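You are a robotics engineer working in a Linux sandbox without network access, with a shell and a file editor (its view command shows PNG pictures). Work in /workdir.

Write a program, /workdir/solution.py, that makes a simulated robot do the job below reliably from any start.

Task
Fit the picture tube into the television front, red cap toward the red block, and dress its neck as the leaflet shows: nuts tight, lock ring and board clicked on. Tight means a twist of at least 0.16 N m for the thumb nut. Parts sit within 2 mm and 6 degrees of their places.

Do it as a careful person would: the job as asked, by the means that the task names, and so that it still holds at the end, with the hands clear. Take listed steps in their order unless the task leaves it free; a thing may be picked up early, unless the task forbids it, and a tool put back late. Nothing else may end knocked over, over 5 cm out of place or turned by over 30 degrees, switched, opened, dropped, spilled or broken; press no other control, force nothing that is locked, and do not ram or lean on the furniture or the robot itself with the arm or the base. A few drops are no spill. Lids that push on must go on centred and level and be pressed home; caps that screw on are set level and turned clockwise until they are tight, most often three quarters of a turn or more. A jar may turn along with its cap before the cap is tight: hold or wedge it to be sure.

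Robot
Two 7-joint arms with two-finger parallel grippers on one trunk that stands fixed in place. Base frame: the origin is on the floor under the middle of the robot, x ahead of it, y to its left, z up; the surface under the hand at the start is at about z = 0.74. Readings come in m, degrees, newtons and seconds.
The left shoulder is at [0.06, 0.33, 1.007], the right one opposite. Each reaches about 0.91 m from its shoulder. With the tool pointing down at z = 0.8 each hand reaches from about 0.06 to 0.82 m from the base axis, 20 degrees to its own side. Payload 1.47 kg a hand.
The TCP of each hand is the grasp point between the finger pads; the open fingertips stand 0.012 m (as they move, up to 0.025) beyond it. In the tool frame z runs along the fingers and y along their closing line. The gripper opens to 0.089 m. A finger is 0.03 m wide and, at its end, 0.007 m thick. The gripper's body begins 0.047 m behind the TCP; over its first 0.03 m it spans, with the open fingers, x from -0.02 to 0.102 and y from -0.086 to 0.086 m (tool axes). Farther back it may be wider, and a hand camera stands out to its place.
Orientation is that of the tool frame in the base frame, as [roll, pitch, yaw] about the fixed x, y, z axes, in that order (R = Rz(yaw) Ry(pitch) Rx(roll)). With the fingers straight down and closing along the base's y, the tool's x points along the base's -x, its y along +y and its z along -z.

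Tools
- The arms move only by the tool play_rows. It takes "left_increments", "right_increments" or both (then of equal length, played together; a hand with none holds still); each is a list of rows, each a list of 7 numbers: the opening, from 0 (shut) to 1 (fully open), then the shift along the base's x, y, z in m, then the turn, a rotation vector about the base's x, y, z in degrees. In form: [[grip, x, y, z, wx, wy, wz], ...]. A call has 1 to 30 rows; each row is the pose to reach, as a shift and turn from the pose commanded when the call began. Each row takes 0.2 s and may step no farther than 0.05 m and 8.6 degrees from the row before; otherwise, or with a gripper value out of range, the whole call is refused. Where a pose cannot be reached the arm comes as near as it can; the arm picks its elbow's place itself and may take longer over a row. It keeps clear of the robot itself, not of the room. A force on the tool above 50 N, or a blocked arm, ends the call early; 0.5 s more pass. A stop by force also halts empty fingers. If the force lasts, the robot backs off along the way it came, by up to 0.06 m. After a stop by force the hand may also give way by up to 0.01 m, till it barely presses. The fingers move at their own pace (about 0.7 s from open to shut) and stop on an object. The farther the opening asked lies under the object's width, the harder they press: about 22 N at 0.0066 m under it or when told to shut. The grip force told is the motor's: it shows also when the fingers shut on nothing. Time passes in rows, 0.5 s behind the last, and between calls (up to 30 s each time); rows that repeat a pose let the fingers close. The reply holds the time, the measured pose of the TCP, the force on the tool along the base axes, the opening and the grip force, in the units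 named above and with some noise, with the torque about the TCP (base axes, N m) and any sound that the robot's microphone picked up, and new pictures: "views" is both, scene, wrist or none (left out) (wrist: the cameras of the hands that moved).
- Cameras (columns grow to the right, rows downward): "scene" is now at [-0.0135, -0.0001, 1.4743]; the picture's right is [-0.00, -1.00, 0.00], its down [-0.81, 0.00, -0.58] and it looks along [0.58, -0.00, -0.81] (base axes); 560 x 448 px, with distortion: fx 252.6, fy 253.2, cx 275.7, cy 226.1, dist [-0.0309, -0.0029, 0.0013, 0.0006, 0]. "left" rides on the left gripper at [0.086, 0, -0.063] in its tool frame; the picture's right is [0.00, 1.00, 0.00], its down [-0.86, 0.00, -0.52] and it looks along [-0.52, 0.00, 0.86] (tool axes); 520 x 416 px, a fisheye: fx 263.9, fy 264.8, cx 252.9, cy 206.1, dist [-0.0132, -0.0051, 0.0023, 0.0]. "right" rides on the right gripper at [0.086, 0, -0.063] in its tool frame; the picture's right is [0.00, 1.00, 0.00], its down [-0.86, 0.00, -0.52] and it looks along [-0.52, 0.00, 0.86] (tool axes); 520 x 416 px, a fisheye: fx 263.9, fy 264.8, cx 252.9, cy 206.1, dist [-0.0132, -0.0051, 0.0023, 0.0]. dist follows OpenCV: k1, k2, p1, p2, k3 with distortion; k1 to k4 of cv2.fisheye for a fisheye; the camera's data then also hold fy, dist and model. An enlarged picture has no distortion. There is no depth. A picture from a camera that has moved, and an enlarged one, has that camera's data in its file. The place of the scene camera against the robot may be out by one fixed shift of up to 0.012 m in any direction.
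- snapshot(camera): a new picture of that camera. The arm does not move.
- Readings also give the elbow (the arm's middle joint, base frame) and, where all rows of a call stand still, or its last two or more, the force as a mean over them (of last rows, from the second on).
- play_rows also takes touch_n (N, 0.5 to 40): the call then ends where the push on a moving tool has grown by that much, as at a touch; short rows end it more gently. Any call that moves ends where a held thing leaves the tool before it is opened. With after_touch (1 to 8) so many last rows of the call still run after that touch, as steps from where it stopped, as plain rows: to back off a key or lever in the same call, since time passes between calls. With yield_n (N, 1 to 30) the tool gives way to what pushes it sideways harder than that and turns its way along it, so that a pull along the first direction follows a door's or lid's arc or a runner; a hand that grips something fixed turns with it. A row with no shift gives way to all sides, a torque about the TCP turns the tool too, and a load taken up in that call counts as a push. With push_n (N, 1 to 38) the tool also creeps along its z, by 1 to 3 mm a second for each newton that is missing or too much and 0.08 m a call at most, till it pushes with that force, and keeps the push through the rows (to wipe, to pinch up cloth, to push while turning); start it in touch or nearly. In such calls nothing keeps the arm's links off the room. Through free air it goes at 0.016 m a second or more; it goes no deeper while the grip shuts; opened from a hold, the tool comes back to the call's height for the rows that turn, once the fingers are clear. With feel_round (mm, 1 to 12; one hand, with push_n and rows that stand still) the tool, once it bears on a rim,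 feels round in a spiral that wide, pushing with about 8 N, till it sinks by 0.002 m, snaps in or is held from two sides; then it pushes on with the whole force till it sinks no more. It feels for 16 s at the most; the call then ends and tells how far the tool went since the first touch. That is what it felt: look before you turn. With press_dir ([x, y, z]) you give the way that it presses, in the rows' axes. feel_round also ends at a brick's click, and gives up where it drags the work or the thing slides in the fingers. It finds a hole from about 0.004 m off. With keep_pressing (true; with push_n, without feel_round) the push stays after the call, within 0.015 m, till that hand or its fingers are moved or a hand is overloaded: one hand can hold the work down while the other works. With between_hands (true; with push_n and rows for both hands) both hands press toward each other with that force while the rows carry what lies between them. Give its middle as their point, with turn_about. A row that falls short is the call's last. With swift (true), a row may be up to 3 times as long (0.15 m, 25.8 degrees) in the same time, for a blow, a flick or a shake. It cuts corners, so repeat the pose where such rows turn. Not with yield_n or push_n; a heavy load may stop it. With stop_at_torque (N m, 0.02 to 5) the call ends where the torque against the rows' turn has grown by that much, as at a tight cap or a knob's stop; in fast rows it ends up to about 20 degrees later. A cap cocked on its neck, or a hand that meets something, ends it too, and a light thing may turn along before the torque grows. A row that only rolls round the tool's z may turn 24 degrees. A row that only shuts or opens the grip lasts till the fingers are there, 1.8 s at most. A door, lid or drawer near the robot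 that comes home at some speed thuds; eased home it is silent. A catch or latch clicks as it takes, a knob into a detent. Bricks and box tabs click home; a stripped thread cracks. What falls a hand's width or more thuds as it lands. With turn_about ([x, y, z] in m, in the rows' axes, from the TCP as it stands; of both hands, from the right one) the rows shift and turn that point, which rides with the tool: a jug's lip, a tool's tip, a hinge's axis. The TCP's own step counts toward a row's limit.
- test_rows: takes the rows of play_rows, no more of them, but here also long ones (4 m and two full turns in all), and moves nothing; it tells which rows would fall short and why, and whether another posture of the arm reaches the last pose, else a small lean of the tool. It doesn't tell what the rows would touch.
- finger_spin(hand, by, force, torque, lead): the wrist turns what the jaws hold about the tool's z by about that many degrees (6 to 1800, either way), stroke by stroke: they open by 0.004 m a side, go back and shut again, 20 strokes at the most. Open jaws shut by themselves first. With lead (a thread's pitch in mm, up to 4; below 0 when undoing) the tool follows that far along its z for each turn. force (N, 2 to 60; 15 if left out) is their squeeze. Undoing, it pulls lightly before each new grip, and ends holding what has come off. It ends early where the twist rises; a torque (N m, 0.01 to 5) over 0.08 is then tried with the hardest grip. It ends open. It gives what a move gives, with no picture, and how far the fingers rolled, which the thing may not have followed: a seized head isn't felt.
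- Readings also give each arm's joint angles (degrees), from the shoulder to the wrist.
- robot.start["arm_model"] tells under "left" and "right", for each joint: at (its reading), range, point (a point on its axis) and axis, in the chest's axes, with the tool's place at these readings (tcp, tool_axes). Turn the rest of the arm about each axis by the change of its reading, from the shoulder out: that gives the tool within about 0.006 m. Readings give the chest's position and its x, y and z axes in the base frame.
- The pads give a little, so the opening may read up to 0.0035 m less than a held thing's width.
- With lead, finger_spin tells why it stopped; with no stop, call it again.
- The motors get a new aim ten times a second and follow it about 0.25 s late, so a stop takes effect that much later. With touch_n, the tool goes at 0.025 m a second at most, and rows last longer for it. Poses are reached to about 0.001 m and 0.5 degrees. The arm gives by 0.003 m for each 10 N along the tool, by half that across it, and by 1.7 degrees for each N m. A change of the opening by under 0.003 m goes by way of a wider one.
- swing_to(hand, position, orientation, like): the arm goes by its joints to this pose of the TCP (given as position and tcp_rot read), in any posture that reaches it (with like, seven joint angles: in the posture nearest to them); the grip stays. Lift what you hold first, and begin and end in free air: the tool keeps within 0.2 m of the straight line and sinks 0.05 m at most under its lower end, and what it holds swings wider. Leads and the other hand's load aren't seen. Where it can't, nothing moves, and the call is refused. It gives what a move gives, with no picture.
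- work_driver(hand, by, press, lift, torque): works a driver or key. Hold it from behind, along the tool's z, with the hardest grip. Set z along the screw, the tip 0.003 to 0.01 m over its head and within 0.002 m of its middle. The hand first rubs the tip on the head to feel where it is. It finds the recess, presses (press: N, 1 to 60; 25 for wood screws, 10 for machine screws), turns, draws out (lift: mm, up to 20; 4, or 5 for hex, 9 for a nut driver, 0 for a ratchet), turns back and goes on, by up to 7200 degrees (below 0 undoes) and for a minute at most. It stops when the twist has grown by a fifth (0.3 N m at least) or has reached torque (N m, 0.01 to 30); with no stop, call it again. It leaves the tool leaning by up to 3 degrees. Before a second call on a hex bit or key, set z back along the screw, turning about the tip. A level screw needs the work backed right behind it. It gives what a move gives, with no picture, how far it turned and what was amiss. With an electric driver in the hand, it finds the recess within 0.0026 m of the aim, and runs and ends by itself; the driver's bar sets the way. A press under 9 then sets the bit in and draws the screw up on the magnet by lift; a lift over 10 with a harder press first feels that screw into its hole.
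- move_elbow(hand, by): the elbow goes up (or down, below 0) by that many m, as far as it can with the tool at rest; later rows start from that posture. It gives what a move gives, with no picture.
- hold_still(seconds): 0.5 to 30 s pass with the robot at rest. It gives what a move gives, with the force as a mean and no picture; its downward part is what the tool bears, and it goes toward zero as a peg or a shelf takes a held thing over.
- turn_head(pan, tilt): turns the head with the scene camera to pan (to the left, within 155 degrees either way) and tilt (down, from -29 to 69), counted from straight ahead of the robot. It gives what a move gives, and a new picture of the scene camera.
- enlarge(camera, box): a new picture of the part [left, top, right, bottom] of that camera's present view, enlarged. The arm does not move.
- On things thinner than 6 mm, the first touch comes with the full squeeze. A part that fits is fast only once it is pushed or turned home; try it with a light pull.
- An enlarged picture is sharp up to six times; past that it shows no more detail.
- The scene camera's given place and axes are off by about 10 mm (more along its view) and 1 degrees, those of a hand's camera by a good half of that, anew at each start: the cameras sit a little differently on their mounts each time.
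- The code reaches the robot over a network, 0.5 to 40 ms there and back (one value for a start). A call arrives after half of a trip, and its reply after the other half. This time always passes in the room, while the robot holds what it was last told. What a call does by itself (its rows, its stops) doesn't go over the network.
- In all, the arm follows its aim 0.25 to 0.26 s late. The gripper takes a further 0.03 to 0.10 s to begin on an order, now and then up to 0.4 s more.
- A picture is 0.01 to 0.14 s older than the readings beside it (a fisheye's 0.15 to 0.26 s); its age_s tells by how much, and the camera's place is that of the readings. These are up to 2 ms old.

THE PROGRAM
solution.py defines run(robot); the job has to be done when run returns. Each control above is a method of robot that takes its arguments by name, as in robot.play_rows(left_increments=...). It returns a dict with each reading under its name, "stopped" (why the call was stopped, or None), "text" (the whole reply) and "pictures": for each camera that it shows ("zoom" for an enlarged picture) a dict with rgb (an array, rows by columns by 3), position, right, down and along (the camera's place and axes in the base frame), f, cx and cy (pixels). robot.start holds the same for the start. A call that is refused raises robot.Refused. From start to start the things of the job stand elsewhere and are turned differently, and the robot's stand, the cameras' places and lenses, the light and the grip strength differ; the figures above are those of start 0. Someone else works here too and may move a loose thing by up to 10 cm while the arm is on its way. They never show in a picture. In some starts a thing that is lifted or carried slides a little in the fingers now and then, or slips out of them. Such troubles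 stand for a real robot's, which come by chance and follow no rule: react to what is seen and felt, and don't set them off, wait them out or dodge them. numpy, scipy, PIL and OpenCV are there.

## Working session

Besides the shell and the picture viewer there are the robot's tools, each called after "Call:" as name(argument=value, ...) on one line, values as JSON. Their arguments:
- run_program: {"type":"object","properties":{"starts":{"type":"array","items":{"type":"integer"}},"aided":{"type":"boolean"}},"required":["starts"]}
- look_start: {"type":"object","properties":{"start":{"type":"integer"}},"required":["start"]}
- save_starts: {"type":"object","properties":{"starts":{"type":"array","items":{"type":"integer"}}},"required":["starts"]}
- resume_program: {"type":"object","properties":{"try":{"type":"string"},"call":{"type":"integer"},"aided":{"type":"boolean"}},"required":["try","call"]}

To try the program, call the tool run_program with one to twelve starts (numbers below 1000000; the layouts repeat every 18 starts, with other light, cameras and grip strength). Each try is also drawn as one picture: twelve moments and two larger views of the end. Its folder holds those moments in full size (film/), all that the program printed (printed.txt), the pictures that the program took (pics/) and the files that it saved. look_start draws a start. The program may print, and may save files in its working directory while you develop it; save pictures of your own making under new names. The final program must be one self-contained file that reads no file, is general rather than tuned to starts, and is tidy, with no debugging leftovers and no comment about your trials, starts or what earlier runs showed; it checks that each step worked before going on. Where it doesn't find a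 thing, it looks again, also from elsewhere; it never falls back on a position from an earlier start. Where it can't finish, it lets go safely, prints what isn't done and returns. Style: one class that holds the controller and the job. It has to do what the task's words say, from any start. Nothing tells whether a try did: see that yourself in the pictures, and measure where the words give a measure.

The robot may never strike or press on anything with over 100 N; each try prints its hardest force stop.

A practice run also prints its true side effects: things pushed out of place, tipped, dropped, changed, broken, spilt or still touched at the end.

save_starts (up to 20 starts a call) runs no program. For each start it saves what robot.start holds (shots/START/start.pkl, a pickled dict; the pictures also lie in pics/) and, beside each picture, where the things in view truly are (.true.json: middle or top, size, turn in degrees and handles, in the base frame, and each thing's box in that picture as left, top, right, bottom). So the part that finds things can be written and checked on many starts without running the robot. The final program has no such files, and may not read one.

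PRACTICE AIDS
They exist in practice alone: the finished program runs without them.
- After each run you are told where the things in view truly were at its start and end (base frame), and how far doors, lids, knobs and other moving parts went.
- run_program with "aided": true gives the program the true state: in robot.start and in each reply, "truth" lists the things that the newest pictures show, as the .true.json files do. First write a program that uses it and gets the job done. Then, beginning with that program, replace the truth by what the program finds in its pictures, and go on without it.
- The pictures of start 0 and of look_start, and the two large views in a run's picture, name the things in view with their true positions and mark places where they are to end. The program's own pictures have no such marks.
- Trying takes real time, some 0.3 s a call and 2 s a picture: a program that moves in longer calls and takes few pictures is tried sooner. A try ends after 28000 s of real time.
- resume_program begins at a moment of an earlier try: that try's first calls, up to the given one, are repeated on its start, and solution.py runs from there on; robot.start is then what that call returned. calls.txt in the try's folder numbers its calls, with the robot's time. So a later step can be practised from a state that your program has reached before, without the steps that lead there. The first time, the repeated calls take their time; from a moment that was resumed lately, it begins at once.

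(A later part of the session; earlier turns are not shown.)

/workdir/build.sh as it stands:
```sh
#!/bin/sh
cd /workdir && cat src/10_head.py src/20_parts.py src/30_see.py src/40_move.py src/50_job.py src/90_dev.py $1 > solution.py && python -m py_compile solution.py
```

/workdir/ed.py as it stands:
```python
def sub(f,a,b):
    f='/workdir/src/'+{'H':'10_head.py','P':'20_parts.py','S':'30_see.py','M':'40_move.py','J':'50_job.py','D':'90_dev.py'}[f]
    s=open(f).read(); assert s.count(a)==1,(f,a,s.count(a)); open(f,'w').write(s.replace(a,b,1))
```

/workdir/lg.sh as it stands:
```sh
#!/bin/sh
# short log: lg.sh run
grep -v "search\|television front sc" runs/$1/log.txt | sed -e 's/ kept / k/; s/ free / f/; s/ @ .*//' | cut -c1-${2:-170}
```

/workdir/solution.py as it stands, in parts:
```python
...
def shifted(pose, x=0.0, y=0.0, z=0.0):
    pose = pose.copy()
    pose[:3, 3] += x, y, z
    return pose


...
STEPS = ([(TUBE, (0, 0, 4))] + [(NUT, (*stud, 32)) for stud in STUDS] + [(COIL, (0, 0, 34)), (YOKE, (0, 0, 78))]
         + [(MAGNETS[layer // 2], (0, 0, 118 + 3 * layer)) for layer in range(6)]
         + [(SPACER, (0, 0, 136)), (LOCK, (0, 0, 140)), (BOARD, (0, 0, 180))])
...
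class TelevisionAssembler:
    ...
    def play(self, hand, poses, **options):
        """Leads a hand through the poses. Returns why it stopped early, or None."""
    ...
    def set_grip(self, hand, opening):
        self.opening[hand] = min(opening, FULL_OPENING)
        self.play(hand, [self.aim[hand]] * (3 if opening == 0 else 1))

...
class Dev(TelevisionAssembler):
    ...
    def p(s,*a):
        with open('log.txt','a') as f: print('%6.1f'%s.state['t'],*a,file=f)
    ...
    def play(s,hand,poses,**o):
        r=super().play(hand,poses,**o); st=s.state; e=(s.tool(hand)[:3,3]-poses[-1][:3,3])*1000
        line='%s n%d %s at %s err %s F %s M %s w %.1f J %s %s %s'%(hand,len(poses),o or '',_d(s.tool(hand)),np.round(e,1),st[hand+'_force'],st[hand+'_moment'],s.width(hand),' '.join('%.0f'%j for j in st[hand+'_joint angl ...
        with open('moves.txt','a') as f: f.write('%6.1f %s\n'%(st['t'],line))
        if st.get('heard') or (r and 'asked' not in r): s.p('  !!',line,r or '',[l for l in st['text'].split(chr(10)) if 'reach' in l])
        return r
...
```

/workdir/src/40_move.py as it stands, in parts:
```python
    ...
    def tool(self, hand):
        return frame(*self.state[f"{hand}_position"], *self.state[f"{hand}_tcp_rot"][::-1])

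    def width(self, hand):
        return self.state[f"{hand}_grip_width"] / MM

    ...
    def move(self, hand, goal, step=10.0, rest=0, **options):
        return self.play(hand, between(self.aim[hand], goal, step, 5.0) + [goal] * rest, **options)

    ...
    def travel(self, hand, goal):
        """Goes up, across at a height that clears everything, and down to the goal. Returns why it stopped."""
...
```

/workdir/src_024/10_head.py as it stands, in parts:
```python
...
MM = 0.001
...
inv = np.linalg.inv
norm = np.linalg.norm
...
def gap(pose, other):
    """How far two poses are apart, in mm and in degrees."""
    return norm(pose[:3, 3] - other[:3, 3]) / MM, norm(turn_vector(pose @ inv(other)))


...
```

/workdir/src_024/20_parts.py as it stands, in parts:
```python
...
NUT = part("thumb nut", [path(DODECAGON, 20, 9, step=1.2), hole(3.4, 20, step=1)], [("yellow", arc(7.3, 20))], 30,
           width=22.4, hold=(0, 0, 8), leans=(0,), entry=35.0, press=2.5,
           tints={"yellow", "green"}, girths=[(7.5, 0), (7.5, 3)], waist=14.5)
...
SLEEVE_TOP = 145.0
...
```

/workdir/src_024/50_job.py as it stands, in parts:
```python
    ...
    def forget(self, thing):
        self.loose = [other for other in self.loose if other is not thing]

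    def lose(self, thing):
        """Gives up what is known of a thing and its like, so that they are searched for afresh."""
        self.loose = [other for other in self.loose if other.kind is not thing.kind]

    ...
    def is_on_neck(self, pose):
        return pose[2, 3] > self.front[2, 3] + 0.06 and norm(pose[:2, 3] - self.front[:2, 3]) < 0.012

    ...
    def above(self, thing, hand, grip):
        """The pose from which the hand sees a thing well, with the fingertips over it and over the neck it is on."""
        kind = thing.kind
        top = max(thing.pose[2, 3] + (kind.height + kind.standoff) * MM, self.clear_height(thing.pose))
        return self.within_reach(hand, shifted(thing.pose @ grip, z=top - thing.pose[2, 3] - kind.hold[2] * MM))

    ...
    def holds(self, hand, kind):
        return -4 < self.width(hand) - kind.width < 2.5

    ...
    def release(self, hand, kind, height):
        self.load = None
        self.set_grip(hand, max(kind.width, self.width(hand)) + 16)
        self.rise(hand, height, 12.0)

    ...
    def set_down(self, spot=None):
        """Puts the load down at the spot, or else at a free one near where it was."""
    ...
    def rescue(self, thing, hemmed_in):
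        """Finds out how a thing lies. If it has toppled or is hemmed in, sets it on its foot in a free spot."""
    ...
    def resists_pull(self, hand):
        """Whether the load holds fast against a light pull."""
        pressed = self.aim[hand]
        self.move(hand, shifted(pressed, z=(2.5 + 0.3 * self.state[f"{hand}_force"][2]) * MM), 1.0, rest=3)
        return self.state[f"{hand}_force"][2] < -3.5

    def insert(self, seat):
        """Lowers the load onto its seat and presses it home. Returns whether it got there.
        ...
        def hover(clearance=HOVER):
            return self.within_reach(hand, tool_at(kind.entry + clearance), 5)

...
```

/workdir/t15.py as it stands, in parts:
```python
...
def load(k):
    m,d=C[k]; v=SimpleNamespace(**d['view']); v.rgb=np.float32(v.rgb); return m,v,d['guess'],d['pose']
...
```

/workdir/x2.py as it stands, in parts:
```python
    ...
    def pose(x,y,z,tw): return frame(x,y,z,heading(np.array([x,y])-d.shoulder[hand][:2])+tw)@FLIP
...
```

```bash
cd /workdir; cat > e.py <<'EOF'
from ed import sub
sub('J','''        for _ in range(6):
            if gap(self.aim[hand], hover())[0] > 8:
                self.travel(hand, hover())
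''','''        for _ in range(6):
            if self.holds(hand, kind) and gap(self.aim[hand], hover())[0] > 8:
                self.travel(hand, hover())
''')
sub('J','''            if not self.holds(hand, kind):
                return False
            if (self.clicked or short < 2 and self.resists_pull(hand)) if kind.snaps else short < 1.5:
                return True
''','''            if kind.snaps and self.clicked:
                return True
            if not self.holds(hand, kind):
                return False
            if (short < 2 and self.resists_pull(hand)) if kind.snaps else short < 1.5:
                return True
''')
sub('J','''    def tighten(self, hand, seat):''','''    def slipped_onto(self, seat):
        """Whether the load has left the fingers over its seat, where they may have shut on something else."""
        hand, kind = self.load.hand, self.load.thing.kind
        place = (inv(self.front) @ self.tool(hand) @ self.load.pose)[:3, 3] / MM
        return (not self.holds(hand, kind) and norm(place[:2] - seat[:2, 3] / MM) < 10 + kind.play
                and (self.width(hand) < 2 or place[2] < kind.entry))

    def tighten(self, hand, seat):''')
sub('J','''            if not self.is_on_neck(thing.pose) and (move is None or kind.tints and misses % 3 == 0):
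                self.rescue(thing, hemmed_in=misses % 3 == 0)
''','''            if not self.is_on_neck(thing.pose):
                if move is None or kind.tints and misses % 3 == 0:
                    self.rescue(thing, hemmed_in=misses % 3 == 0)
            elif misses > 4:
                self.lose(thing)
            elif kind.rest:
                # A ring comes to rest in its seat, or else on top of the yoke's sleeve.
                thing.pose = self.front @ seats[0]
                thing.pose[2, 3] += misses % 2 * (SLEEVE_TOP * MM - seats[0][2, 3])
''')
sub('J','''            if move.seat is None or not self.insert(move.seat):
                self.set_down(move.goal if move.seat is None else thing.pose)
                continue
            thing.pose = self.front @ move.seat
            height = self.above(thing, move.hand, inv(self.load.pose))[2, 3]
            self.load = None
            try:
                if kind is NUT:
                    self.forget(thing)
                    self.tighten(move.hand, move.seat)
            finally:
                self.release(move.hand, kind, height)
''','''            if move.seat is None:
                self.set_down(move.goal)
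                continue
            seated = self.insert(move.seat)
            if not seated and not self.slipped_onto(move.seat):
                self.set_down(thing.pose)
                continue
            thing.pose = self.front @ move.seat
            height = self.above(thing, move.hand, inv(self.load.pose))[2, 3]
            self.load = None
            try:
                if seated and kind is NUT:
                    self.forget(thing)
                    self.tighten(move.hand, move.seat)
            finally:
                self.release(move.hand, kind, height)
            if not seated:
                continue
''')
EOF
python e.py; ./build.sh; sed -n '/def install/,/def run/p' src/50_job.py
```

```text
    def install(self, kind, place):
        """Brings one part of a kind to its place in the front and checks that it sits there. Returns the hand used."""
        seat = frame(*(place + self.neck * (0.5 if kind is COIL else 1.0)) * MM)
        seats = [seat @ frame(yaw=yaw) for yaw in range(0, 360, kind.fits)]
        tolerance = 0.7
        for _ in range(10):
            move = self.fetch(kind, seats)
            thing = self.load.thing
            if kind is COIL:
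                self.check_load()
            if move.seat is None:
                self.set_down(move.goal)
                continue
            seated = self.insert(move.seat)
            if not seated and not self.slipped_onto(move.seat):
                self.set_down(thing.pose)
                continue
            thing.pose = self.front @ move.seat
            height = self.above(thing, move.hand, inv(self.load.pose))[2, 3]
            self.load = None
            try:
                if seated and kind is NUT:
                    self.forget(thing)
                    self.tighten(move.hand, move.seat)
            finally:
                self.release(move.hand, kind, height)
            if not seated:
                continue
            thing.pose = None if kind is NUT or kind.snaps else self.misplaced(move.hand, kind, move.seat, tolerance)
            if thing.pose is None:
                self.forget(thing)
                self.fitted.append((kind, move.seat))
                return move.hand
            tolerance = min(1.0, tolerance + 0.1)
        raise RuntimeError(f"the {kind.name} does not go into its place")

    def run(self):
```

```bash
cd /workdir; cat > x6.py <<'EOF'

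def ONLY(d):
    d.tighten=lambda *a:None
    faults={15:(45,0),14:(37,0),11:(100,0),10:(120,0),9:(165,2.5),8:(135,0),7:(199,0),3:(170,2.0),2:(165,0),1:(192,0)}
    plain=d.descend; ins=d.insert; flag=[]
    def insert(seat):
        flag[:]=[faults.pop(len(d.todo))] if len(d.todo) in faults else []
        return ins(seat)
    def descend(hand,goals,force):
        if not flag: return plain(hand,goals,force)
        level,aside=flag.pop(); kind=d.load.thing.kind
        now=((inv(d.front)@d.tool(hand)@d.load.pose)[2,3])/MM
        d.move(hand,shifted(d.aim[hand],z=(level-now)*MM),3.); d.move(hand,shifted(d.aim[hand],x=aside*MM),3.)
        d.set_grip(hand,kind.width+6); d.play(hand,[d.aim[hand]]*2); d.set_grip(hand,0)
        d.p('DROPPED',kind.name,level,'w %.1f'%d.width(hand)); return True
    d.insert=insert; d.descend=descend
EOF
./build.sh x6.py; python -c "
exec(open('solution.py').read()); print([(len(STEPS)-i,k.name) for i,(k,_) in enumerate(STEPS)])"
```

```text
[(16, 'picture tube'), (15, 'thumb nut'), (14, 'thumb nut'), (13, 'thumb nut'), (12, 'thumb nut'), (11, 'coil'), (10, 'yoke'), (9, 'purple ring'), (8, 'purple ring'), (7, 'red ring'), (6, 'red ring'), (5, 'blue ring'), (4, 'blue ring'), (3, 'spacer'), (2, 'lock ring'), (1, 'board')]
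```

Call:
run_program(starts=[5,6], aided=true)

```text
start 5: the program ran to its end; ended at 2170 s after 938 calls; force stops 0; side effects: none; picture: runs/027_start5/film.png
truly, at the start (base frame, m): television front middle [0.515, 0.165, 0.764], turned -90.0 degrees; picture tube middle [0.527, 0.407, 0.839], turned -76.0 degrees; degaussing coil middle [0.65, -0.23, 0.754], turned -117.0 degrees; deflection yoke middle [0.574, -0.015, 0.781], turned -54.0 degrees; purple magnet ring middle [0.39, -0.09, 0.756], turned 0.0 degrees; purple magnet ring middle [0.465, -0.16, 0.756], turned 0.0 degrees; red magnet ring middle [0.465, -0.02, 0.756], turned 0.0 degrees; red magnet ring middle [0.39, -0.16, 0.756], turned 0.0 degrees; blue magnet ring middle [0.465, -0.23, 0.756], turned 0.0 degrees; blue magnet ring middle [0.39, -0.02, 0.756], turned 0.0 degrees; spacer ring middle [0.465, -0.09, 0.756], turned -90.0 degrees; thumb nut middle [0.381, 0.505, 0.757], turned -68.0 degrees; thumb nut middle [0.39, 0.455, 0.757], turned -90.0 degrees; thumb nut middle [0.39, 0.395, 0.757], turned -90.0 degrees; thumb nut middle [0.39, 0.335, 0.757], turned -90.0 degrees; lock ring middle [0.39, -0.23, 0.753], turned -90.0 degrees
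truly, at the end (base frame, m): television front middle [0.513, 0.165, 0.764], turned -90.0 degrees; picture tube middle [0.511, 0.165, 0.843], turned -90.0 degrees; degaussing coil middle [0.515, 0.165, 0.789], turned -90.0 degrees; deflection yoke middle [0.512, 0.165, 0.859], turned -60.0 degrees; purple magnet ring middle [0.512, 0.165, 0.866], turned -88.0 degrees; purple magnet ring middle [0.512, 0.165, 0.869], turned -88.0 degrees; red magnet ring middle [0.512, 0.166, 0.875], turned 90.0 degrees; red magnet ring middle [0.512, 0.165, 0.872], turned -96.0 degrees; blue magnet ring middle [0.512, 0.166, 0.881], turned 90.0 degrees; blue magnet ring middle [0.512, 0.166, 0.878], turned -90.0 degrees; spacer ring middle [0.465, -0.09, 0.756], turned -90.0 degrees; thumb nut middle [0.579, 0.247, 0.789], turned -105.0 degrees; thumb nut middle [0.447, 0.083, 0.789], turned -135.0 degrees; thumb nut middle [0.447, 0.247, 0.789], turned -136.0 degrees; thumb nut middle [0.579, 0.083, 0.789], turned -15.0 degrees; lock ring middle [0.39, -0.23, 0.753], turned -90.0 degrees
Stopped: the blue ring is not to be found within reach. Not done: blue ring, spacer, lock ring, board.

start 6: the program ran to its end; ended at 670 s after 301 calls; force stops 1, the hardest at 50 N; side effects: none; picture: runs/027_start6/film.png
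truly, at the start (base frame, m): television front middle [0.515, 0.065, 0.764], turned -90.0 degrees; picture tube middle [0.535, 0.325, 0.839], turned -90.0 degrees; degaussing coil middle [0.611, -0.32, 0.755], turned -13.0 degrees; deflection yoke middle [0.311, -0.056, 0.781], turned -117.0 degrees; purple magnet ring middle [0.39, -0.19, 0.756], turned 0.0 degrees; purple magnet ring middle [0.465, -0.26, 0.756], turned 0.0 degrees; red magnet ring middle [0.465, -0.12, 0.756], turned 0.0 degrees; red magnet ring middle [0.39, -0.26, 0.756], turned 0.0 degrees; blue magnet ring middle [0.465, -0.33, 0.756], turned 0.0 degrees; blue magnet ring middle [0.39, -0.12, 0.756], turned 0.0 degrees; spacer ring middle [0.465, -0.19, 0.756], turned -90.0 degrees; thumb nut middle [0.39, 0.415, 0.757], turned -90.0 degrees; thumb nut middle [0.4, 0.35, 0.757], turned -157.0 degrees; thumb nut middle [0.403, 0.301, 0.757], turned 156.0 degrees; thumb nut middle [0.383, 0.223, 0.757], turned -80.0 degrees; lock ring middle [0.39, -0.33, 0.753], turned -90.0 degrees
truly, at the end (base frame, m): television front middle [0.483, 0.249, 0.764], turned -101.0 degrees; picture tube middle [0.485, 0.249, 0.843], turned -101.0 degrees; degaussing coil middle [0.611, -0.32, 0.755], turned -13.0 degrees; deflection yoke middle [0.311, -0.056, 0.781], turned -117.0 degrees; purple magnet ring middle [0.39, -0.19, 0.756], turned 0.0 degrees; purple magnet ring middle [0.465, -0.26, 0.756], turned 0.0 degrees; red magnet ring middle [0.465, -0.12, 0.756], turned 0.0 degrees; red magnet ring middle [0.39, -0.26, 0.756], turned 0.0 degrees; blue magnet ring middle [0.465, -0.33, 0.756], turned 0.0 degrees; blue magnet ring middle [0.39, -0.12, 0.756], turned 0.0 degrees; spacer ring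 middle [0.465, -0.19, 0.756], turned -90.0 degrees; thumb nut middle [0.434, 0.343, 0.789], turned -125.0 degrees; thumb nut middle [0.532, 0.156, 0.789], turned 94.0 degrees; thumb nut middle [0.409, 0.383, 0.757], turned 146.0 degrees; thumb nut middle [0.312, 0.124, 0.757], turned -82.0 degrees; lock ring middle [0.39, -0.33, 0.753], turned -90.0 degrees
Stopped: the television front is not to be seen. Not done: thumb nut, thumb nut, thumb nut, coil, yoke, purple ring, purple ring, red ring, red ring, blue ring, blue ring, spacer, lock ring, board.
```

```bash
cd /workdir; ./lg.sh 027_start6 250 | sed -n '/===== thumb/,$p' | grep -v "^.......plan" | head -70
```

```text
 139.2 ===== thumb nut (82.0, 66.0, 32)
 144.8   see#15 thumb nut sc 1.82 k(4.41 -0.47 0.00 y-7.2 t0.0) 1.00 f(0.08 0.23 0.40 y0.0 t0.2) 1.00 
 163.8   see#16 thumb nut sc 1.61 k(-0.06 0.45 -0.00 y-0.4 t0.0) 0.98 f(0.13 0.11 0.35 y0.4 t0.7) 0.98 
 163.8   load change (-0.06 0.45 -0.00 y-0.4 t0.0) w 22.6 F 19.9
 173.4 DROPPED thumb nut 45 w 0.0
 173.4   insert thumb nut left 13.09 drop 0.0 clicked False F [0.4, -0.4, -0.7]
 199.2   TRI#18 thumb nut 0.93 582.2 -16.2 806.7 y27.3 t9.6 slant 170 low 37.9
 199.2   righting ('left', 'cost 20.1', '572.9 -23.4 811.9 y-140.0 t15.0', 'tw -105', 'w 23.1', 'end -62') 1.9s
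 204.5   elbow right [ -1  30  51  84 -24  76 -94] > [  19   23   21   85   -8   73 -104] 
 229.2   set_down w 21.2
 245.7   set down at 634.2 -74.3 747.2 y30.0 t0.0 tw 66 tilt 62 [84.7, 67.5, -52.1, 80.4, -21.9, 44.1, 104.9]
 265.3   elbow right [  9  53  40  39 -31  93  10] > [  9  53  40  39 -31  93  10] 
 270.6   TRI#21 thumb nut 0.91 643.9 -69.6 759.6 y121.8 t84.8 slant 95 low -0.7
 270.6   righting ('left', 'cost 4.9', '623.1 -81.8 776.3 y-150.0 t30.0', 'tw -114', 'w 22.9', 'end -62') 0.3s
 274.3   elbow right [-11  42  63  76 -37  83 -89] > [  11   28   24   78  -11   76 -102] 
 281.8   elbow left [ 39 -60 -38 131 -33 100  10] > [-12 -40 -11 134  -7  85 -21] 
 300.5   set_down w 21.1
 317.6   set down at 634.7 -75.1 747.2 y30.0 t0.0 tw 67 tilt 62 [81.4, 64.4, -46.2, 79.5, -30.3, 46.7, 109.5]
 337.6   elbow right [  7  55  46  39 -36  94  10] > [  7  55  46  39 -36  94  10] 
 342.9   TRI#24 thumb nut 0.94 636.2 -77.3 747.9 y171.1 t6.4 slant 6 low -0.1
 346.9   elbow right [-14  46  70  75 -43  87 -87] > [  12   28   23   76  -11   76 -103] 
 351.4   see#27 thumb nut sc 1.82 k(0.40 -2.21 0.00 y1.4 t0.0) 0.99 f(0.01 0.37 -0.49 y-0.1 t0.1) 0.99 
 364.5   see#28 thumb nut sc 1.50 k(-0.04 -0.25 0.00 y8.4 t0.0) 0.96 f(0.04 0.77 -0.74 y0.6 t0.2) 0.97 
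 364.5   load change (-0.04 -0.25 0.00 y8.4 t0.0) w 21.6 F 19.4
 370.8   insert thumb nut left 0.63 drop 0.0 clicked False F [0.4, 1.1, -2.2]
 373.7   see#30 thumb nut sc 1.47 k(0.91 4.24 0.00 y-0.8 t0.0) 0.40 f(-1.05 -3.31 4.95 y1.4 t0.1) 0.93 FREE
 373.7   PLACED (-0.19 0.95 4.95 y0.5 t0.1)
 373.7 ===== thumb nut (-82.0, -66.0, 32)
 381.9   elbow left [ 33 -56 -37 131 -30  98   6] > [ -3 -41 -17 133 -11  87 -16] 
 386.3   see#31 thumb nut sc 1.83 k(6.21 0.06 0.00 y-0.1 t0.0) 1.00 f(0.16 -0.05 0.28 y0.1 t0.2) 1.00 
 400.4   see#32 thumb nut sc 1.49 k(-0.22 0.27 -0.00 y-8.8 t0.0) 0.99 f(0.33 0.04 0.21 y0.1 t0.3) 1.00 
 400.4   load change (-0.22 0.27 -0.00 y-8.8 t0.0) w 21.1 F 19.7
 409.8 DROPPED thumb nut 37 w 21.2
 409.8   insert thumb nut left 5.09 drop 0.0 clicked False F [1.0, -1.1, 1.5]
 411.4   see#34 thumb nut sc 1.27 k(6.27 0.81 -0.00 y23.6 t0.0) 0.41 f(-5.79 1.99 -5.26 y7.9 t1.2) 1.00 FREE
 411.4   load change (0.16 0.32 -5.26 y31.5 t1.2) w 21.2 F 20.3
 420.4   insert thumb nut left 4.24 drop 0.0 clicked False F [-1.6, 0.7, -5.4]
 422.1   see#37 thumb nut sc 1.30 k(0.65 -0.25 -0.00 y0.7 t0.0) 0.70 f(-1.39 0.71 -0.68 y-0.8 t3.3) 0.99 
 422.1   load change (0.65 -0.25 -0.00 y0.7 t0.0) w 21.2 F 19.8
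 426.8   see#40 thumb nut sc 1.16 k(0.23 -0.13 -0.00 y0.3 t0.0) 0.72 f(-1.52 0.74 -0.81 y-1.1 t3.2) 0.99 FREE
 426.8   load change (-1.30 0.60 -0.81 y-0.7 t3.2) w 21.2 F 19.6
 431.0   see#43 thumb nut sc 1.48 k(0.27 -0.08 -0.00 y0.1 t0.0) 0.72 f(-1.03 0.50 -0.35 y-0.2 t3.2) 0.99 
 431.0   load change (0.27 -0.08 -0.00 y0.1 t0.0) w 21.2 F 19.9
 435.4   see#46 thumb nut sc 1.47 k(0.07 -0.03 -0.00 y-0.2 t0.0) 0.72 f(-1.12 0.51 -0.39 y-0.0 t3.4) 0.99 
 435.4   load change (0.07 -0.03 -0.00 y-0.2 t0.0) w 21.2 F 19.7
 435.4   set_down w 21.2
 441.2   !! left n13  at 395.0 370.6 832.5 y-9.6 t4.5 err [  8.3 -45.4  21.8] F [1.3, 1.4, 0.1] M [-0.08, 0.03, -0.02] w 0.1 J -1 -14 -8 157 2 33 -19  stopped in row 8 (left hand): the held thing left the tool; the commanded pose is now the measured 
 443.9   set down at 389.7 415.4 747.1 y14.9 t0.0 tw -16 tilt 5 [-0.5, -14.0, -7.6, 157.5, 1.9, 32.9, -19.2]
 455.1   see#49 thumb nut sc 1.84 k(3.38 2.22 0.00 y-1.5 t0.0) 0.89 f(0.07 -0.02 0.24 y0.2 t0.3) 0.89 
 467.0   see#50 thumb nut sc 1.88 k(0.01 -0.08 0.00 y-0.1 t0.0) 0.90 f(0.18 -0.04 0.27 y0.2 t0.2) 0.90 
 478.4   see#51 thumb nut sc 1.87 k(0.19 -0.03 0.00 y0.2 t0.0) 0.92 f(0.15 -0.05 0.26 y0.1 t0.2) 0.92 
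 505.2   TRI#52 thumb nut 0.97 349.6 257.4 748.6 y57.4 t7.6 slant 8 low 0.4
 505.2   righting ('left', 'cost 0.8', '351.2 256.3 779.2 y-40.0 t0.0', 'tw -26', 'w 22.7', 'end -8') 0.4s
 523.8   set_down w 21.2
 530.9   set down at 360.3 251.1 747.2 y0.0 t0.0 tw 15 tilt 9 [9.3, -28.9, 7.7, 165.8, 2.2, 34.3, 14.8]
 548.9   TRI#55 thumb nut 0.85 346.4 222.3 758.5 y76.9 t87.5 slant 92 low -0.7
 548.9   righting ('right', 'cost 7.6', '328.2 226.6 775.1 y170.0 t15.0', 'tw 106', 'w 23.2', 'end -62') 0.3s
 575.5   set_down w 21.0
 576.6   elbow right [ 46  39  28  90 -39  57 -78] > [ 53  36  18  91 -32  54 -82] 
 585.6   !! right n42  at 418.1 237.5 807.9 y-32.3 t57.9 err [-1.5  4.9 11.1] F [-0.3, -0.4, 0.9] M [0.0, 0.03, 0.03] w 21.0 J 92 70 -36 58 -23 73 114  stopped in row 10 (right hand): the force on the tool passed its limit at 50 N (the readings are f
 602.5   set down at 309.1 126.1 747.2 y120.0 t0.0 tw 61 tilt 62 [2.8, 30.7, 39.7, 126.5, 70.5, 45.6, -142.6]
 627.8   TRI#58 thumb nut 0.93 311.9 125.2 748.1 y-125.6 t5.7 slant 6 low 0.2
 635.1   see#61 thumb nut sc 1.81 k(-0.02 1.32 0.00 y-2.1 t0.0) 1.00 f(0.27 -0.36 -0.55 y0.1 t0.2) 1.00 
 648.4   see#62 thumb nut sc 1.55 k(-0.07 -0.41 0.00 y8.0 t0.0) 0.98 f(0.46 -0.90 -0.75 y0.8 t0.5) 0.99 
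 648.4   load change (-0.07 -0.41 0.00 y8.0 t0.0) w 21.3 F 20.1
 653.1   set_down w 21.3
 664.3   set down at 313.3 123.7 748.1 y-127.7 t0.0 tw 23 tilt 0 [49.2, -13.7, -10.8, 156.4, -3.9, 37.2, 26.2]
 669.6 end; cpu 80
```

```bash
cd /workdir; ./lg.sh 027_start5 210 | sed -n '/===== coil/,$p' | grep -v "^.......plan\|load change\|elbow" | cut -c1-175 | head -120
```

```text
 476.5 ===== coil (0, 0, 34)
 492.3   see#49 coil sc 1.72 k(9.44 2.69 0.00 y-0.8 t0.0) 0.62 f(-0.11 1.91 -1.15 y-0.4 t5.8) 0.94 FREE
 511.0   see#50 coil sc 1.46 k(0.58 -0.21 0.09 y0.3 t0.1) 0.76 f(0.23 0.28 0.41 y0.1 t1.1) 0.95 FREE
 511.0   set_down w 18.1
 527.0   set down at 347.2 98.8 747.1 y180.0 t0.0 tw 37 tilt 1 [57.9, 12.3, -5.6, 126.8, 1.3, 41.6, -37.9]
 538.6   see#51 coil sc 1.78 k(-0.35 -0.14 0.00 y-0.5 t0.0) 0.75 f(-0.04 0.90 0.15 y0.0 t1.4) 0.83 FREE
 559.6   see#52 coil sc 1.27 k(-0.54 0.82 -0.02 y0.6 t0.0) 0.58 f(-0.02 -1.13 0.29 y-0.4 t1.4) 0.93 FREE
 566.8   see#53 coil sc 0.84 k(-0.11 -0.52 -0.00 y0.3 t0.0) 0.67 f(0.07 -0.27 -0.27 y0.3 t0.2) 0.63 
 588.6 DROPPED coil 100 w 0.0
 588.6   insert coil left 65.79 drop 0.0 clicked False F [0.8, -0.3, -0.7]
 594.7   see#55 coil sc 1.47 k(0.62 -0.57 0.00 y-0.4 t0.0) 0.81 f(0.00 -0.03 0.09 y0.0 t0.3) 0.81 
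 620.3   see#56 coil sc 0.91 k(-0.41 -0.49 -0.00 y0.5 t0.0) 0.66 f(0.47 1.29 0.35 y-0.4 t0.6) 0.63 
 620.3   see#57 coil sc 0.89 k(-0.02 0.02 0.00 y0.0 t0.0) 0.70 f(0.11 0.28 0.10 y-0.2 t0.1) 0.66 
 649.8   insert coil left -0.52 drop 0.0 clicked False F [-0.1, -0.2, 0.5]
 654.7   see#59 coil sc 1.49 k(0.14 0.54 0.00 y-0.4 t0.0) 0.81 f(0.00 0.09 0.35 y-0.0 t0.3) 0.86 
 654.7   PLACED (0.14 0.54 0.00 y-0.4 t0.0)
 654.7 ===== yoke (0, 0, 78)
 660.7   see#60 yoke sc 1.16 k(-3.83 -6.29 0.00 y0.0 t0.0) 0.82 f(0.39 -0.25 0.79 y0.0 t0.2) 0.86 
 678.5   see#61 yoke sc 0.87 k(0.36 0.36 -0.00 y0.0 t0.0) 0.54 f(0.18 -0.27 0.52 y0.0 t0.3) 0.68 
 693.4 DROPPED yoke 120 w 21.9
 693.4   insert yoke left 42.04 drop 0.0 clicked False F [0.9, 1.0, 0.6]
 714.6   see#63 yoke sc 0.82 k(1.03 -0.01 -0.00 y0.0 t0.0) 0.67 f(0.01 -0.11 0.18 y0.0 t0.2) 0.69 
 733.0   insert yoke left -0.10 drop 0.0 clicked False F [0.4, 0.3, 0.2]
 736.5   see#65 yoke sc 1.10 k(0.59 0.22 0.00 y-0.0 t0.0) 0.76 f(-0.08 0.07 0.04 y0.0 t0.1) 0.74 
 736.5   PLACED (0.59 0.22 0.00 y-0.0 t0.0)
 736.5 ===== purple ring (0, 0, 118)
 743.6   see#66 purple ring sc 1.74 k(-8.34 -6.24 0.00 y0.1 t0.0) 0.94 f(0.53 0.04 0.57 y0.0 t0.1) 0.96 
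 762.5   see#67 purple ring sc 1.47 k(-0.66 0.35 -0.00 y0.1 t0.0) 0.57 f(1.08 0.10 0.99 y0.0 t1.2) 0.92 FREE
 774.0 DROPPED purple ring 165 w 22.6
 774.0   insert purple ring left 40.84 drop 6.0 clicked False F [1.1, -1.0, 0.3]
 895.5   see#69 purple ring sc 1.77 k(-8.22 -8.70 0.00 y-0.2 t0.0) 0.95 f(0.09 0.01 0.11 y0.0 t0.1) 0.96 
 915.3   see#70 purple ring sc 1.44 k(-1.52 1.06 -0.00 y2.0 t0.0) 0.56 f(1.22 -0.62 0.71 y-1.7 t2.4) 0.93 FREE
 924.8   insert purple ring left 24.80 drop 6.1 clicked False F [1.3, 0.4, 0.0]
 928.3   see#72 purple ring sc 1.49 k(-0.05 0.04 0.00 y0.0 t0.0) 0.90 f(0.07 0.00 0.05 y-0.0 t0.1) 0.90 
 942.7   insert purple ring left 0.10 drop 6.1 clicked False F [0.9, -0.1, 1.7]
 946.2   see#74 purple ring sc 0.89 k(-2.45 -0.14 0.00 y-1.4 t0.0) 0.55 f(2.68 -0.10 3.28 y0.4 t0.4) 0.73 
 946.2   PLACED (-2.45 -0.14 0.00 y-1.4 t0.0)
 946.2 ===== purple ring (0, 0, 121)
 953.9   see#75 purple ring sc 0.81 k(-9.22 -7.21 0.00 y-0.1 t0.0) 0.97 f(0.28 0.01 0.31 y0.0 t0.1) 1.00 
 972.9   see#76 purple ring sc 0.56 k(-0.73 0.36 0.00 y0.3 t0.0) 0.59 f(0.58 0.12 0.60 y-0.0 t1.9) 0.92 FREE
 986.3 DROPPED purple ring 135 w 28.4
 986.3   insert purple ring left 8.14 drop 5.8 clicked False F [0.3, -0.4, 1.4]
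1007.0   see#78 purple ring sc 0.72 k(0.59 0.47 -0.00 y-1.2 t0.0) 0.31 f(-0.35 -0.06 2.92 y-2.7 t0.4) 0.91 FREE
1020.5   insert purple ring left -0.58 drop 5.5 clicked False F [0.5, 0.0, 0.3]
1023.9   see#80 purple ring sc 0.47 k(-1.06 0.17 0.00 y-0.6 t0.0) 0.80 f(1.22 0.02 2.73 y0.2 t0.2) 0.95 FREE
1023.9   PLACED (0.16 0.17 2.73 y-0.4 t0.2)
1027.2   see#82 purple ring sc 0.50 k(-1.34 -0.88 0.00 y-1.8 t0.0) 0.66 f(1.02 0.46 4.60 y3.3 t9.9) 0.71 
1027.2   PLACED (-1.34 -0.88 0.00 y-1.8 t0.0)
1027.2 ===== red ring (0, 0, 124)
1036.7   see#83 red ring sc 0.37 k(-5.74 -7.49 0.00 y62.6 t0.0) 0.18 f(-9.70 13.89 -19.12 y12.2 t6.8) 0.31 FREE
1063.7   TRI#84 red ring -0.06 385.3 -219.2 769.2 y30.1 t77.3 slant 77 low -3.8
1084.7   see#87 red ring sc 1.81 k(-4.17 -5.01 0.00 y0.1 t0.0) 0.99 f(-0.25 -0.03 -0.31 y-0.0 t0.2) 0.99 
1103.3   see#88 red ring sc 1.56 k(-0.73 0.60 0.00 y-0.1 t0.0) 0.53 f(0.38 -0.01 0.21 y0.0 t2.6) 0.89 FREE
1115.8 DROPPED red ring 199 w 0.0
1115.8   insert red ring left 69.01 drop 5.5 clicked False F [-0.2, -0.4, -0.5]
1136.6   see#90 red ring sc 1.43 k(-1.11 0.36 0.00 y5.4 t0.0) 0.38 f(1.70 -0.00 2.13 y0.0 t0.2) 0.66 FREE
1150.8   insert red ring left -0.07 drop 5.5 clicked False F [-0.8, 0.9, -0.5]
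1154.2   see#92 red ring sc 0.95 k(-1.52 0.49 0.00 y0.4 t0.0) 0.48 f(0.82 0.06 1.51 y0.1 t2.4) 0.67 
1154.2   PLACED (-1.52 0.49 0.00 y0.4 t0.0)
1154.2 ===== red ring (0, 0, 127)
1179.8   TRI#93 red ring 0.60 675.7 174.6 754.0 y-72.3 t19.8 slant 20 low -0.0
1179.8   righting ('left', 'cost 6.6', '672.2 178.3 773.9 y-50.0 t15.0', 'tw -36', 'w 40.8', 'end 3') 2.1s
1222.3   TRI#96 red ring 0.71 678.6 175.0 756.4 y128.8 t20.8 slant 21 low -0.3
1222.3   righting ('left', 'cost 6.6', '671.7 183.0 775.2 y-50.0 t30.0', 'tw -36', 'w 41.0', 'end -10') 1.8s
1264.3   TRI#99 red ring 0.71 684.7 173.2 760.0 y120.8 t39.5 slant 39 low -0.1
1264.3   righting ('right', 'cost 9.8', '675.0 165.4 775.2 y40.0 t30.0', 'tw 1', 'w 54.8', 'end 9') 1.5s
1319.8   TRI#102 red ring 0.72 687.2 172.2 759.3 y119.2 t38.4 slant 38 low -0.5
1319.8   righting ('left', 'cost 11.3', '682.9 169.9 778.6 y-150.0 t0.0', 'tw -136', 'w 54.8', 'end -38') 1.6s
1362.5   TRI#105 red ring 0.72 689.3 172.8 759.1 y117.3 t36.3 slant 36 low -0.0
1362.5   righting ('left', 'cost 10.4', '679.6 174.2 778.2 y-10.0 t15.0', 'tw 4', 'w 45.4', 'end 20') 1.2s
1410.8   TRI#108 red ring 0.72 691.0 172.0 759.6 y122.5 t38.5 slant 39 low -0.2
1410.8   righting ('left', 'cost 11.2', '684.7 164.9 777.5 y50.0 t15.0', 'tw 65', 'w 53.8', 'end 22') 2.3s
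1450.3   see#111 red ring sc 0.70 k(-7.74 -5.22 0.00 y-0.1 t0.0) 0.95 f(-0.03 -0.00 -0.03 y0.0 t0.2) 0.94 
1468.7   see#112 red ring sc 0.57 k(-0.51 0.43 0.00 y0.5 t0.0) 0.65 f(0.31 -0.07 0.26 y-0.0 t1.6) 0.93 
1480.6   insert red ring left 0.70 drop 5.5 clicked False F [0.9, 0.4, -0.3]
1484.1   see#114 red ring sc 0.61 k(-1.29 0.21 0.00 y-0.2 t0.0) 0.76 f(1.13 -0.08 2.57 y0.1 t0.3) 0.99 FREE
1484.1   PLACED (-0.15 0.13 2.57 y-0.1 t0.3)
1487.2   see#116 red ring sc 0.51 k(-1.72 -0.91 0.00 y-1.5 t0.0) 0.66 f(1.19 0.63 2.63 y1.8 t0.0) 0.85 FREE
1487.2   PLACED (-0.52 -0.31 2.63 y0.3 t0.0)
1507.4   see#117 red ring sc 0.57 k(-0.08 0.37 0.00 y-0.3 t0.0) 0.94 f(0.42 0.01 0.35 y0.0 t0.2) 0.94 
1519.0   insert red ring left 0.13 drop 5.5 clicked False F [0.0, 0.5, -0.4]
1522.5   see#119 red ring sc 0.54 k(-0.74 -0.23 0.00 y-0.7 t0.0) 0.73 f(1.31 -0.18 2.85 y0.4 t0.2) 1.00 FREE
1522.5   PLACED (0.56 -0.42 2.85 y-0.2 t0.2)
1525.8   see#121 red ring sc 0.60 k(-0.49 -1.91 0.00 y-0.1 t0.0) 0.61 f(0.90 1.22 2.94 y-0.5 t0.2) 0.81 FREE
1525.8   PLACED (0.41 -0.69 2.94 y-0.6 t0.2)
1547.2   see#122 red ring sc 0.58 k(0.11 0.39 -0.00 y0.9 t0.0) 0.93 f(-0.09 -0.00 -0.07 y0.0 t0.6) 0.93 
1559.2   insert red ring left -0.06 drop 5.5 clicked False F [-0.1, -1.0, -0.1]
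1562.7   see#124 red ring sc 0.62 k(-2.06 -0.33 0.00 y0.7 t0.0) 0.51 f(2.27 0.23 3.28 y-5.8 t3.0) 0.59 
1562.7   PLACED (-2.06 -0.33 0.00 y0.7 t0.0)
1562.7 ===== blue ring (0, 0, 130)
1571.8   see#125 blue ring sc 0.36 k(1.38 -4.56 0.00 y58.2 t0.0) 0.20 f(-10.16 8.72 -8.32 y6.8 t49.9) 0.29 FREE
1597.0   TRI#126 blue ring -0.32 395.2 -21.2 761.3 y26.4 t76.0 slant 76 low -7.0
1617.3   see#129 blue ring sc 1.77 k(-7.34 -9.58 0.00 y0.2 t0.0) 0.98 f(-0.45 -0.09 -0.57 y-0.0 t0.2) 0.97 
1636.3   see#130 blue ring sc 1.55 k(0.29 0.54 0.00 y-0.9 t0.0) 0.86 f(-0.03 -0.02 -0.05 y-0.0 t1.0) 0.91 
1649.5   insert blue ring left 0.20 drop 5.5 clicked False F [-0.5, 0.7, -0.4]
1653.2   see#132 blue ring sc 0.99 k(-0.81 -0.70 0.00 y0.4 t0.0) 0.60 f(1.21 0.28 2.27 y-0.3 t1.0) 0.83 FREE
1653.2   PLACED (0.39 -0.41 2.27 y0.1 t1.0)
1660.2   see#134 blue ring sc 1.27 k(-0.78 0.16 0.00 y0.4 t0.0) 0.67 f(0.94 -0.38 2.02 y-0.7 t0.2) 0.74 
1660.2   PLACED (-0.78 0.16 0.00 y0.4 t0.0)
1660.2 ===== blue ring (0, 0, 133)
1689.2   TRI#135 blue ring 0.61 673.9 196.7 757.9 y78.7 t31.9 slant 32 low 0.0
1689.2   righting ('left', 'cost 10.3', '664.6 196.7 775.7 y0.0 t15.0', 'tw 12', 'w 54.4', 'end 17') 1.5s
1732.7   TRI#138 blue ring 0.70 674.4 196.3 757.2 y-93.5 t29.8 slant 30 low -0.0
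1732.7   righting ('left', 'cost 10.6', '665.6 199.2 775.1 y-20.0 t15.0', 'tw -8', 'w 54.0', 'end 14') 1.4s
1779.3   TRI#141 blue ring 0.70 674.5 196.3 757.3 y71.3 t30.4 slant 30 low -0.2
1779.3   righting ('left', 'cost 12.1', '669.8 195.7 777.5 y10.0 t0.0', 'tw 22', 'w 50.0', 'end 30') 1.3s
1824.5   TRI#144 blue ring 0.70 674.8 196.8 757.6 y103.2 t31.9 slant 32 low -0.3
1824.5   righting ('left', 'cost 10.7', '670.2 195.3 777.0 y-160.0 t0.0', 'tw -148', 'w 54.8', 'end -31') 0.9s
1869.0   TRI#147 blue ring 0.70 675.0 196.6 757.8 y101.4 t32.0 slant 32 low -0.1
1869.0   righting ('left', 'cost 12.1', '670.5 198.0 778.2 y-20.0 t0.0', 'tw -8', 'w 48.9', 'end 30') 1.4s
1913.0   TRI#150 blue ring 0.70 674.9 196.7 757.9 y72.0 t32.3 slant 32 low -0.1
1913.0   righting ('left', 'cost 14.5', '674.5 196.7 776.2 y0.0 t15.0', 'tw 12', 'w 52.8', 'end 30') 1.1s
1934.2   !! left n27  at 628.1 206.4 1058.1 y-0.2 t15.0 err [ 328.1 -263.6  -11.9] F [-0.4, 0.0, 0.0] M [0.04, -0.03, 0.0] w 57.0 J 11 52 1 23 3 120 12  the arm fell short the
1945.9   see#153 blue ring sc 0.69 k(-8.76 4.35 0.00 y73.4 t0.0) 0.41 f(1.35 -3.54 -4.79 y-29.8 t1.1) 0.43 
1971.3   TRI#154 blue ring -0.06 465.7 -95.1 766.3 y69.5 t73.2 slant 73 low -7.0
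2003.0   TRI#157 blue ring 0.93 804.5 731.9 772.0 y-138.4 t67.0 slant 67 low -0.3
2003.0   righting None 0.2s
2003.0   righting None 0.2s
2129.2   see#160 blue ring sc 0.68 k(1.41 1.11 0.00 y4.0 t0.0) 0.45 f(-4.48 0.28 -4.98 y-14.5 t2.8) 0.54 FREE
2159.2   TRI#161 blue ring -0.07 460.2 -93.1 765.1 y15.0 t66.5 slant 66 low -6.9
```

```bash
cd /workdir; awk '$1>770 && $1<832' runs/027_start5/moves.txt | cut -c1-150 | head -40; grep -h "insert thumb" runs/0[12]*/log.txt | awk '{print $6}' | sort -n | awk '{a[NR]=$1} END{print NR, a[1],a[2],a[int(NR/2)],a[NR-8],a[NR-7],a[NR-6],a[NR-5],a[NR-4],a[NR-3],a[NR-2],a[NR-1],a[NR]}'; grep -h "TRI#" runs/02[2346]*/log.txt | awk '{k=$3; if($4=="ring"||$4=="nut"){k=k" "$4; s=$5}else s=$4; a[k]=a[k]" "s} END{for(k in a) print k, a[k]}'; python off2.py 390 027_start5:93-98,135-137,71,70,74
```

```text
 770.6 left n2  at 514.5 166.4 931.3 y-90.5 t1.2 err [ 0.2 -0.1 -0.2] F [-0.6, -0.6, -0.5] M [-0.01, 0.02, 0.0] w 40.8 J 11 6 9 116 -0 59 -70  
 771.5 left n1  at 514.5 166.4 931.3 y-90.5 t1.2 err [ 0.2 -0.1 -0.2] F [0.7, -0.2, 0.6] M [0.0, -0.02, 0.01] w 46.7 J 11 6 9 116 -0 59 -70  
 772.5 left n2  at 514.5 166.4 931.3 y-90.5 t1.2 err [ 0.2 -0.1 -0.2] F [-0.1, 0.3, 0.6] M [-0.01, -0.01, -0.01] w 46.7 J 11 6 9 116 -0 59 -70  
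 774.0 left n3  at 514.4 166.3 931.3 y-90.5 t1.0 err [ 0.1 -0.2 -0.2] F [1.1, -1.0, 0.3] M [-0.01, 0.04, 0.05] w 22.6 J 11 5 9 116 -0 59 -70  
 775.1 left n1  at 514.4 166.3 931.3 y-90.5 t1.0 err [ 0.1 -0.2 -0.2] F [0.0, -0.9, -0.7] M [0.03, 0.01, 0.01] w 56.7 J 11 5 9 116 -0 59 -70  
 777.1 left n7  at 514.1 166.5 970.4 y-90.5 t1.0 err [-0.2  0.   0.4] F [0.5, -0.3, -0.8] M [-0.02, -0.02, -0.01] w 56.7 J 11 3 9 112 -0 65 -71  
 778.7 left n5  at 511.9 166.0 970.8 y-90.4 t0.2 err [ 0.   0.2 -0.4] F [0.9, -0.6, -0.1] M [0.0, 0.0, 0.0] w 56.7 J 11 2 9 114 -0 64 -70  
 779.6 left n2  at 512.0 166.0 970.8 y-90.4 t0.2 err [ 0.1  0.2 -0.4] F [-0.7, 1.2, -0.1] M [0.02, -0.02, -0.03] w 56.7 J 11 2 9 114 -0 64 -70  
 783.5 left n17 {'touch_n': 8.0} at 511.8 165.4 898.2 y-90.4 t0.2 err [-0.1 -0.4 -0.1] F [-1.0, 0.5, -0.6] M [0.03, -0.01, 0.01] w 56.7 J 11 7 9 121 -
 786.5 left n12 {'touch_n': 4.0} at 512.1 166.6 889.5 y-89.9 t0.2 err [0.2 0.8 0.7] F [0.3, 0.1, 2.3] M [0.03, -0.01, 0.01] w 56.7 J 11 8 9 121 -1 51 
 788.5 left n3  at 513.1 166.6 889.7 y-89.7 t0.5 err [1.2 0.8 0.9] F [2.2, -0.3, 1.0] M [0.01, -0.34, 0.05] w 35.9 J 11 7 9 122 -2 51 -68  
 789.4 left n1  at 511.9 166.7 889.5 y-89.7 t0.4 err [0.  0.9 0.7] F [0.8, 0.0, 2.1] M [-0.03, 0.05, 0.02] w 45.7 J 11 8 9 121 -2 52 -68  
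 790.8 left n3  at 512.3 166.6 889.6 y-89.7 t0.5 err [0.4 0.8 0.8] F [1.5, 0.1, 2.5] M [0.06, -0.27, 0.06] w 36.2 J 11 7 9 122 -2 51 -68  
 791.7 left n1  at 511.8 166.6 889.5 y-89.6 t0.4 err [-0.1  0.8  0.7] F [-0.6, 0.9, 3.8] M [-0.02, -0.01, 0.04] w 56.7 J 11 8 9 121 -2 52 -68  
 794.4 left n11  at 512.5 166.4 970.6 y-89.7 t0.3 err [ 0.6  0.6 -0.6] F [-0.2, -0.7, 0.4] M [0.02, -0.01, 0.01] w 56.7 J 11 2 10 114 -1 64 -69  
 796.0 left n5  at 512.5 166.4 970.5 y-89.7 t0.3 err [ 0.6  0.6 -0.7] F [0.2, -0.4, 0.2] M [-0.01, -0.01, -0.02] w 56.7 J 11 2 10 114 -1 64 -69  
 797.0 left n2  at 512.5 166.4 970.5 y-89.7 t0.3 err [ 0.6  0.6 -0.7] F [0.3, -1.1, -0.1] M [0.02, -0.04, -0.03] w 56.7 J 11 2 10 114 -1 64 -69  
 799.9 left n12 {'touch_n': 8.0} at 511.8 166.3 925.2 y-89.7 t0.4 err [-0.1  0.5 -0.1] F [-1.1, 0.6, 0.9] M [0.0, -0.01, -0.01] w 56.7 J 11 5 10 118 -
 802.9 left n12 {'touch_n': 4.0} at 512.5 165.6 916.1 y-90.2 t0.3 err [ 0.6 -0.2  0.3] F [-0.1, 0.9, -0.1] M [-0.02, 0.01, 0.02] w 56.7 J 11 6 10 119 
 808.8 left n3  at 511.4 165.4 917.8 y-90.1 t0.2 err [-0.5 -0.4  2. ] F [-2.2, 0.7, 3.2] M [0.02, -0.02, 0.07] w 27.5 J 11 5 10 120 -1 55 -69  
 810.3 left n1  at 511.4 165.4 917.8 y-90.1 t0.2 err [-0.5 -0.4  2. ] F [-0.3, -0.5, 0.5] M [0.02, -0.03, 0.03] w 45.7 J 11 5 10 119 -1 55 -70  
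 816.3 left n3  at 511.4 165.4 917.9 y-90.1 t0.1 err [-0.5 -0.4  2.1] F [-0.2, -0.4, 0.8] M [0.01, 0.0, -0.01] w 27.4 J 11 5 10 119 -1 55 -69  
 817.2 left n1  at 511.4 165.4 917.9 y-90.1 t0.1 err [-0.5 -0.4  2.1] F [0.1, -1.2, -0.7] M [-0.02, 0.0, -0.03] w 57.2 J 11 5 10 119 -1 55 -69  
 819.3 left n8  at 511.9 165.5 971.3 y-90.1 t0.1 err [ 0.  -0.3  0.1] F [1.0, -0.3, -0.7] M [0.01, 0.0, 0.04] w 57.2 J 10 2 10 114 -0 64 -70  
 820.9 left n5  at 511.8 165.6 971.2 y-90.1 t0.1 err [-0.1 -0.2  0. ] F [-0.2, -0.3, 0.4] M [0.02, -0.01, 0.02] w 57.2 J 10 2 10 114 -0 64 -70  
 821.9 left n2  at 511.8 165.6 971.2 y-90.1 t0.1 err [-0.1 -0.2  0. ] F [-0.3, -0.4, 0.1] M [-0.02, -0.02, 0.0] w 57.2 J 10 2 10 114 -0 64 -70  
 825.8 left n17 {'touch_n': 8.0} at 512.6 165.6 897.7 y-90.1 t0.1 err [ 0.7 -0.2 -0.6] F [0.5, -0.4, -0.5] M [-0.02, -0.02, 0.01] w 57.2 J 11 7 10 121
 828.8 left n12 {'touch_n': 4.0} at 511.4 165.8 889.4 y-90.1 t0.1 err [-0.5  0.   0.6] F [-0.8, 0.5, -0.5] M [-0.01, -0.02, -0.02] w 57.2 J 11 7 10 12
 830.1 left n3  at 512.2 165.9 889.8 y-89.9 t0.4 err [0.3 0.1 1. ] F [2.4, 0.1, 1.0] M [0.05, -0.28, 0.06] w 35.9 J 11 7 10 122 -2 51 -69  
 831.0 left n1  at 510.9 165.7 889.4 y-90.4 t0.1 err [-1.  -0.1  0.6] F [-1.1, 0.2, 2.2] M [-0.03, -0.02, 0.0] w 45.5 J 11 7 10 122 -1 51 -69  
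83 -2.87 -1.20 0.00 2.10 2.10 2.20 2.36 4.24 5.09 5.15 12.29 13.09
spacer  0.93 0.83 0.99 1.00 0.99 1.00
red ring  0.89 0.87 0.85 0.81 0.96 0.98
yoke  0.19 0.18 0.97 0.99 0.97 1.00 0.98 1.00
lock ring  0.88 0.94 0.92 0.97 0.95 0.98 0.99 0.99
thumb nut  0.79 0.78 0.77 0.75 0.73 0.72 0.71 0.69 0.94 0.98 0.93 0.96 0.95 0.96 0.92 0.97 0.95 0.95 0.97 0.95 0.97
purple ring  0.79 0.72 0.79 0.71 0.96 0.97 0.94 0.97 0.66 0.69 0.88 0.95 0.97 0.96 0.97
```

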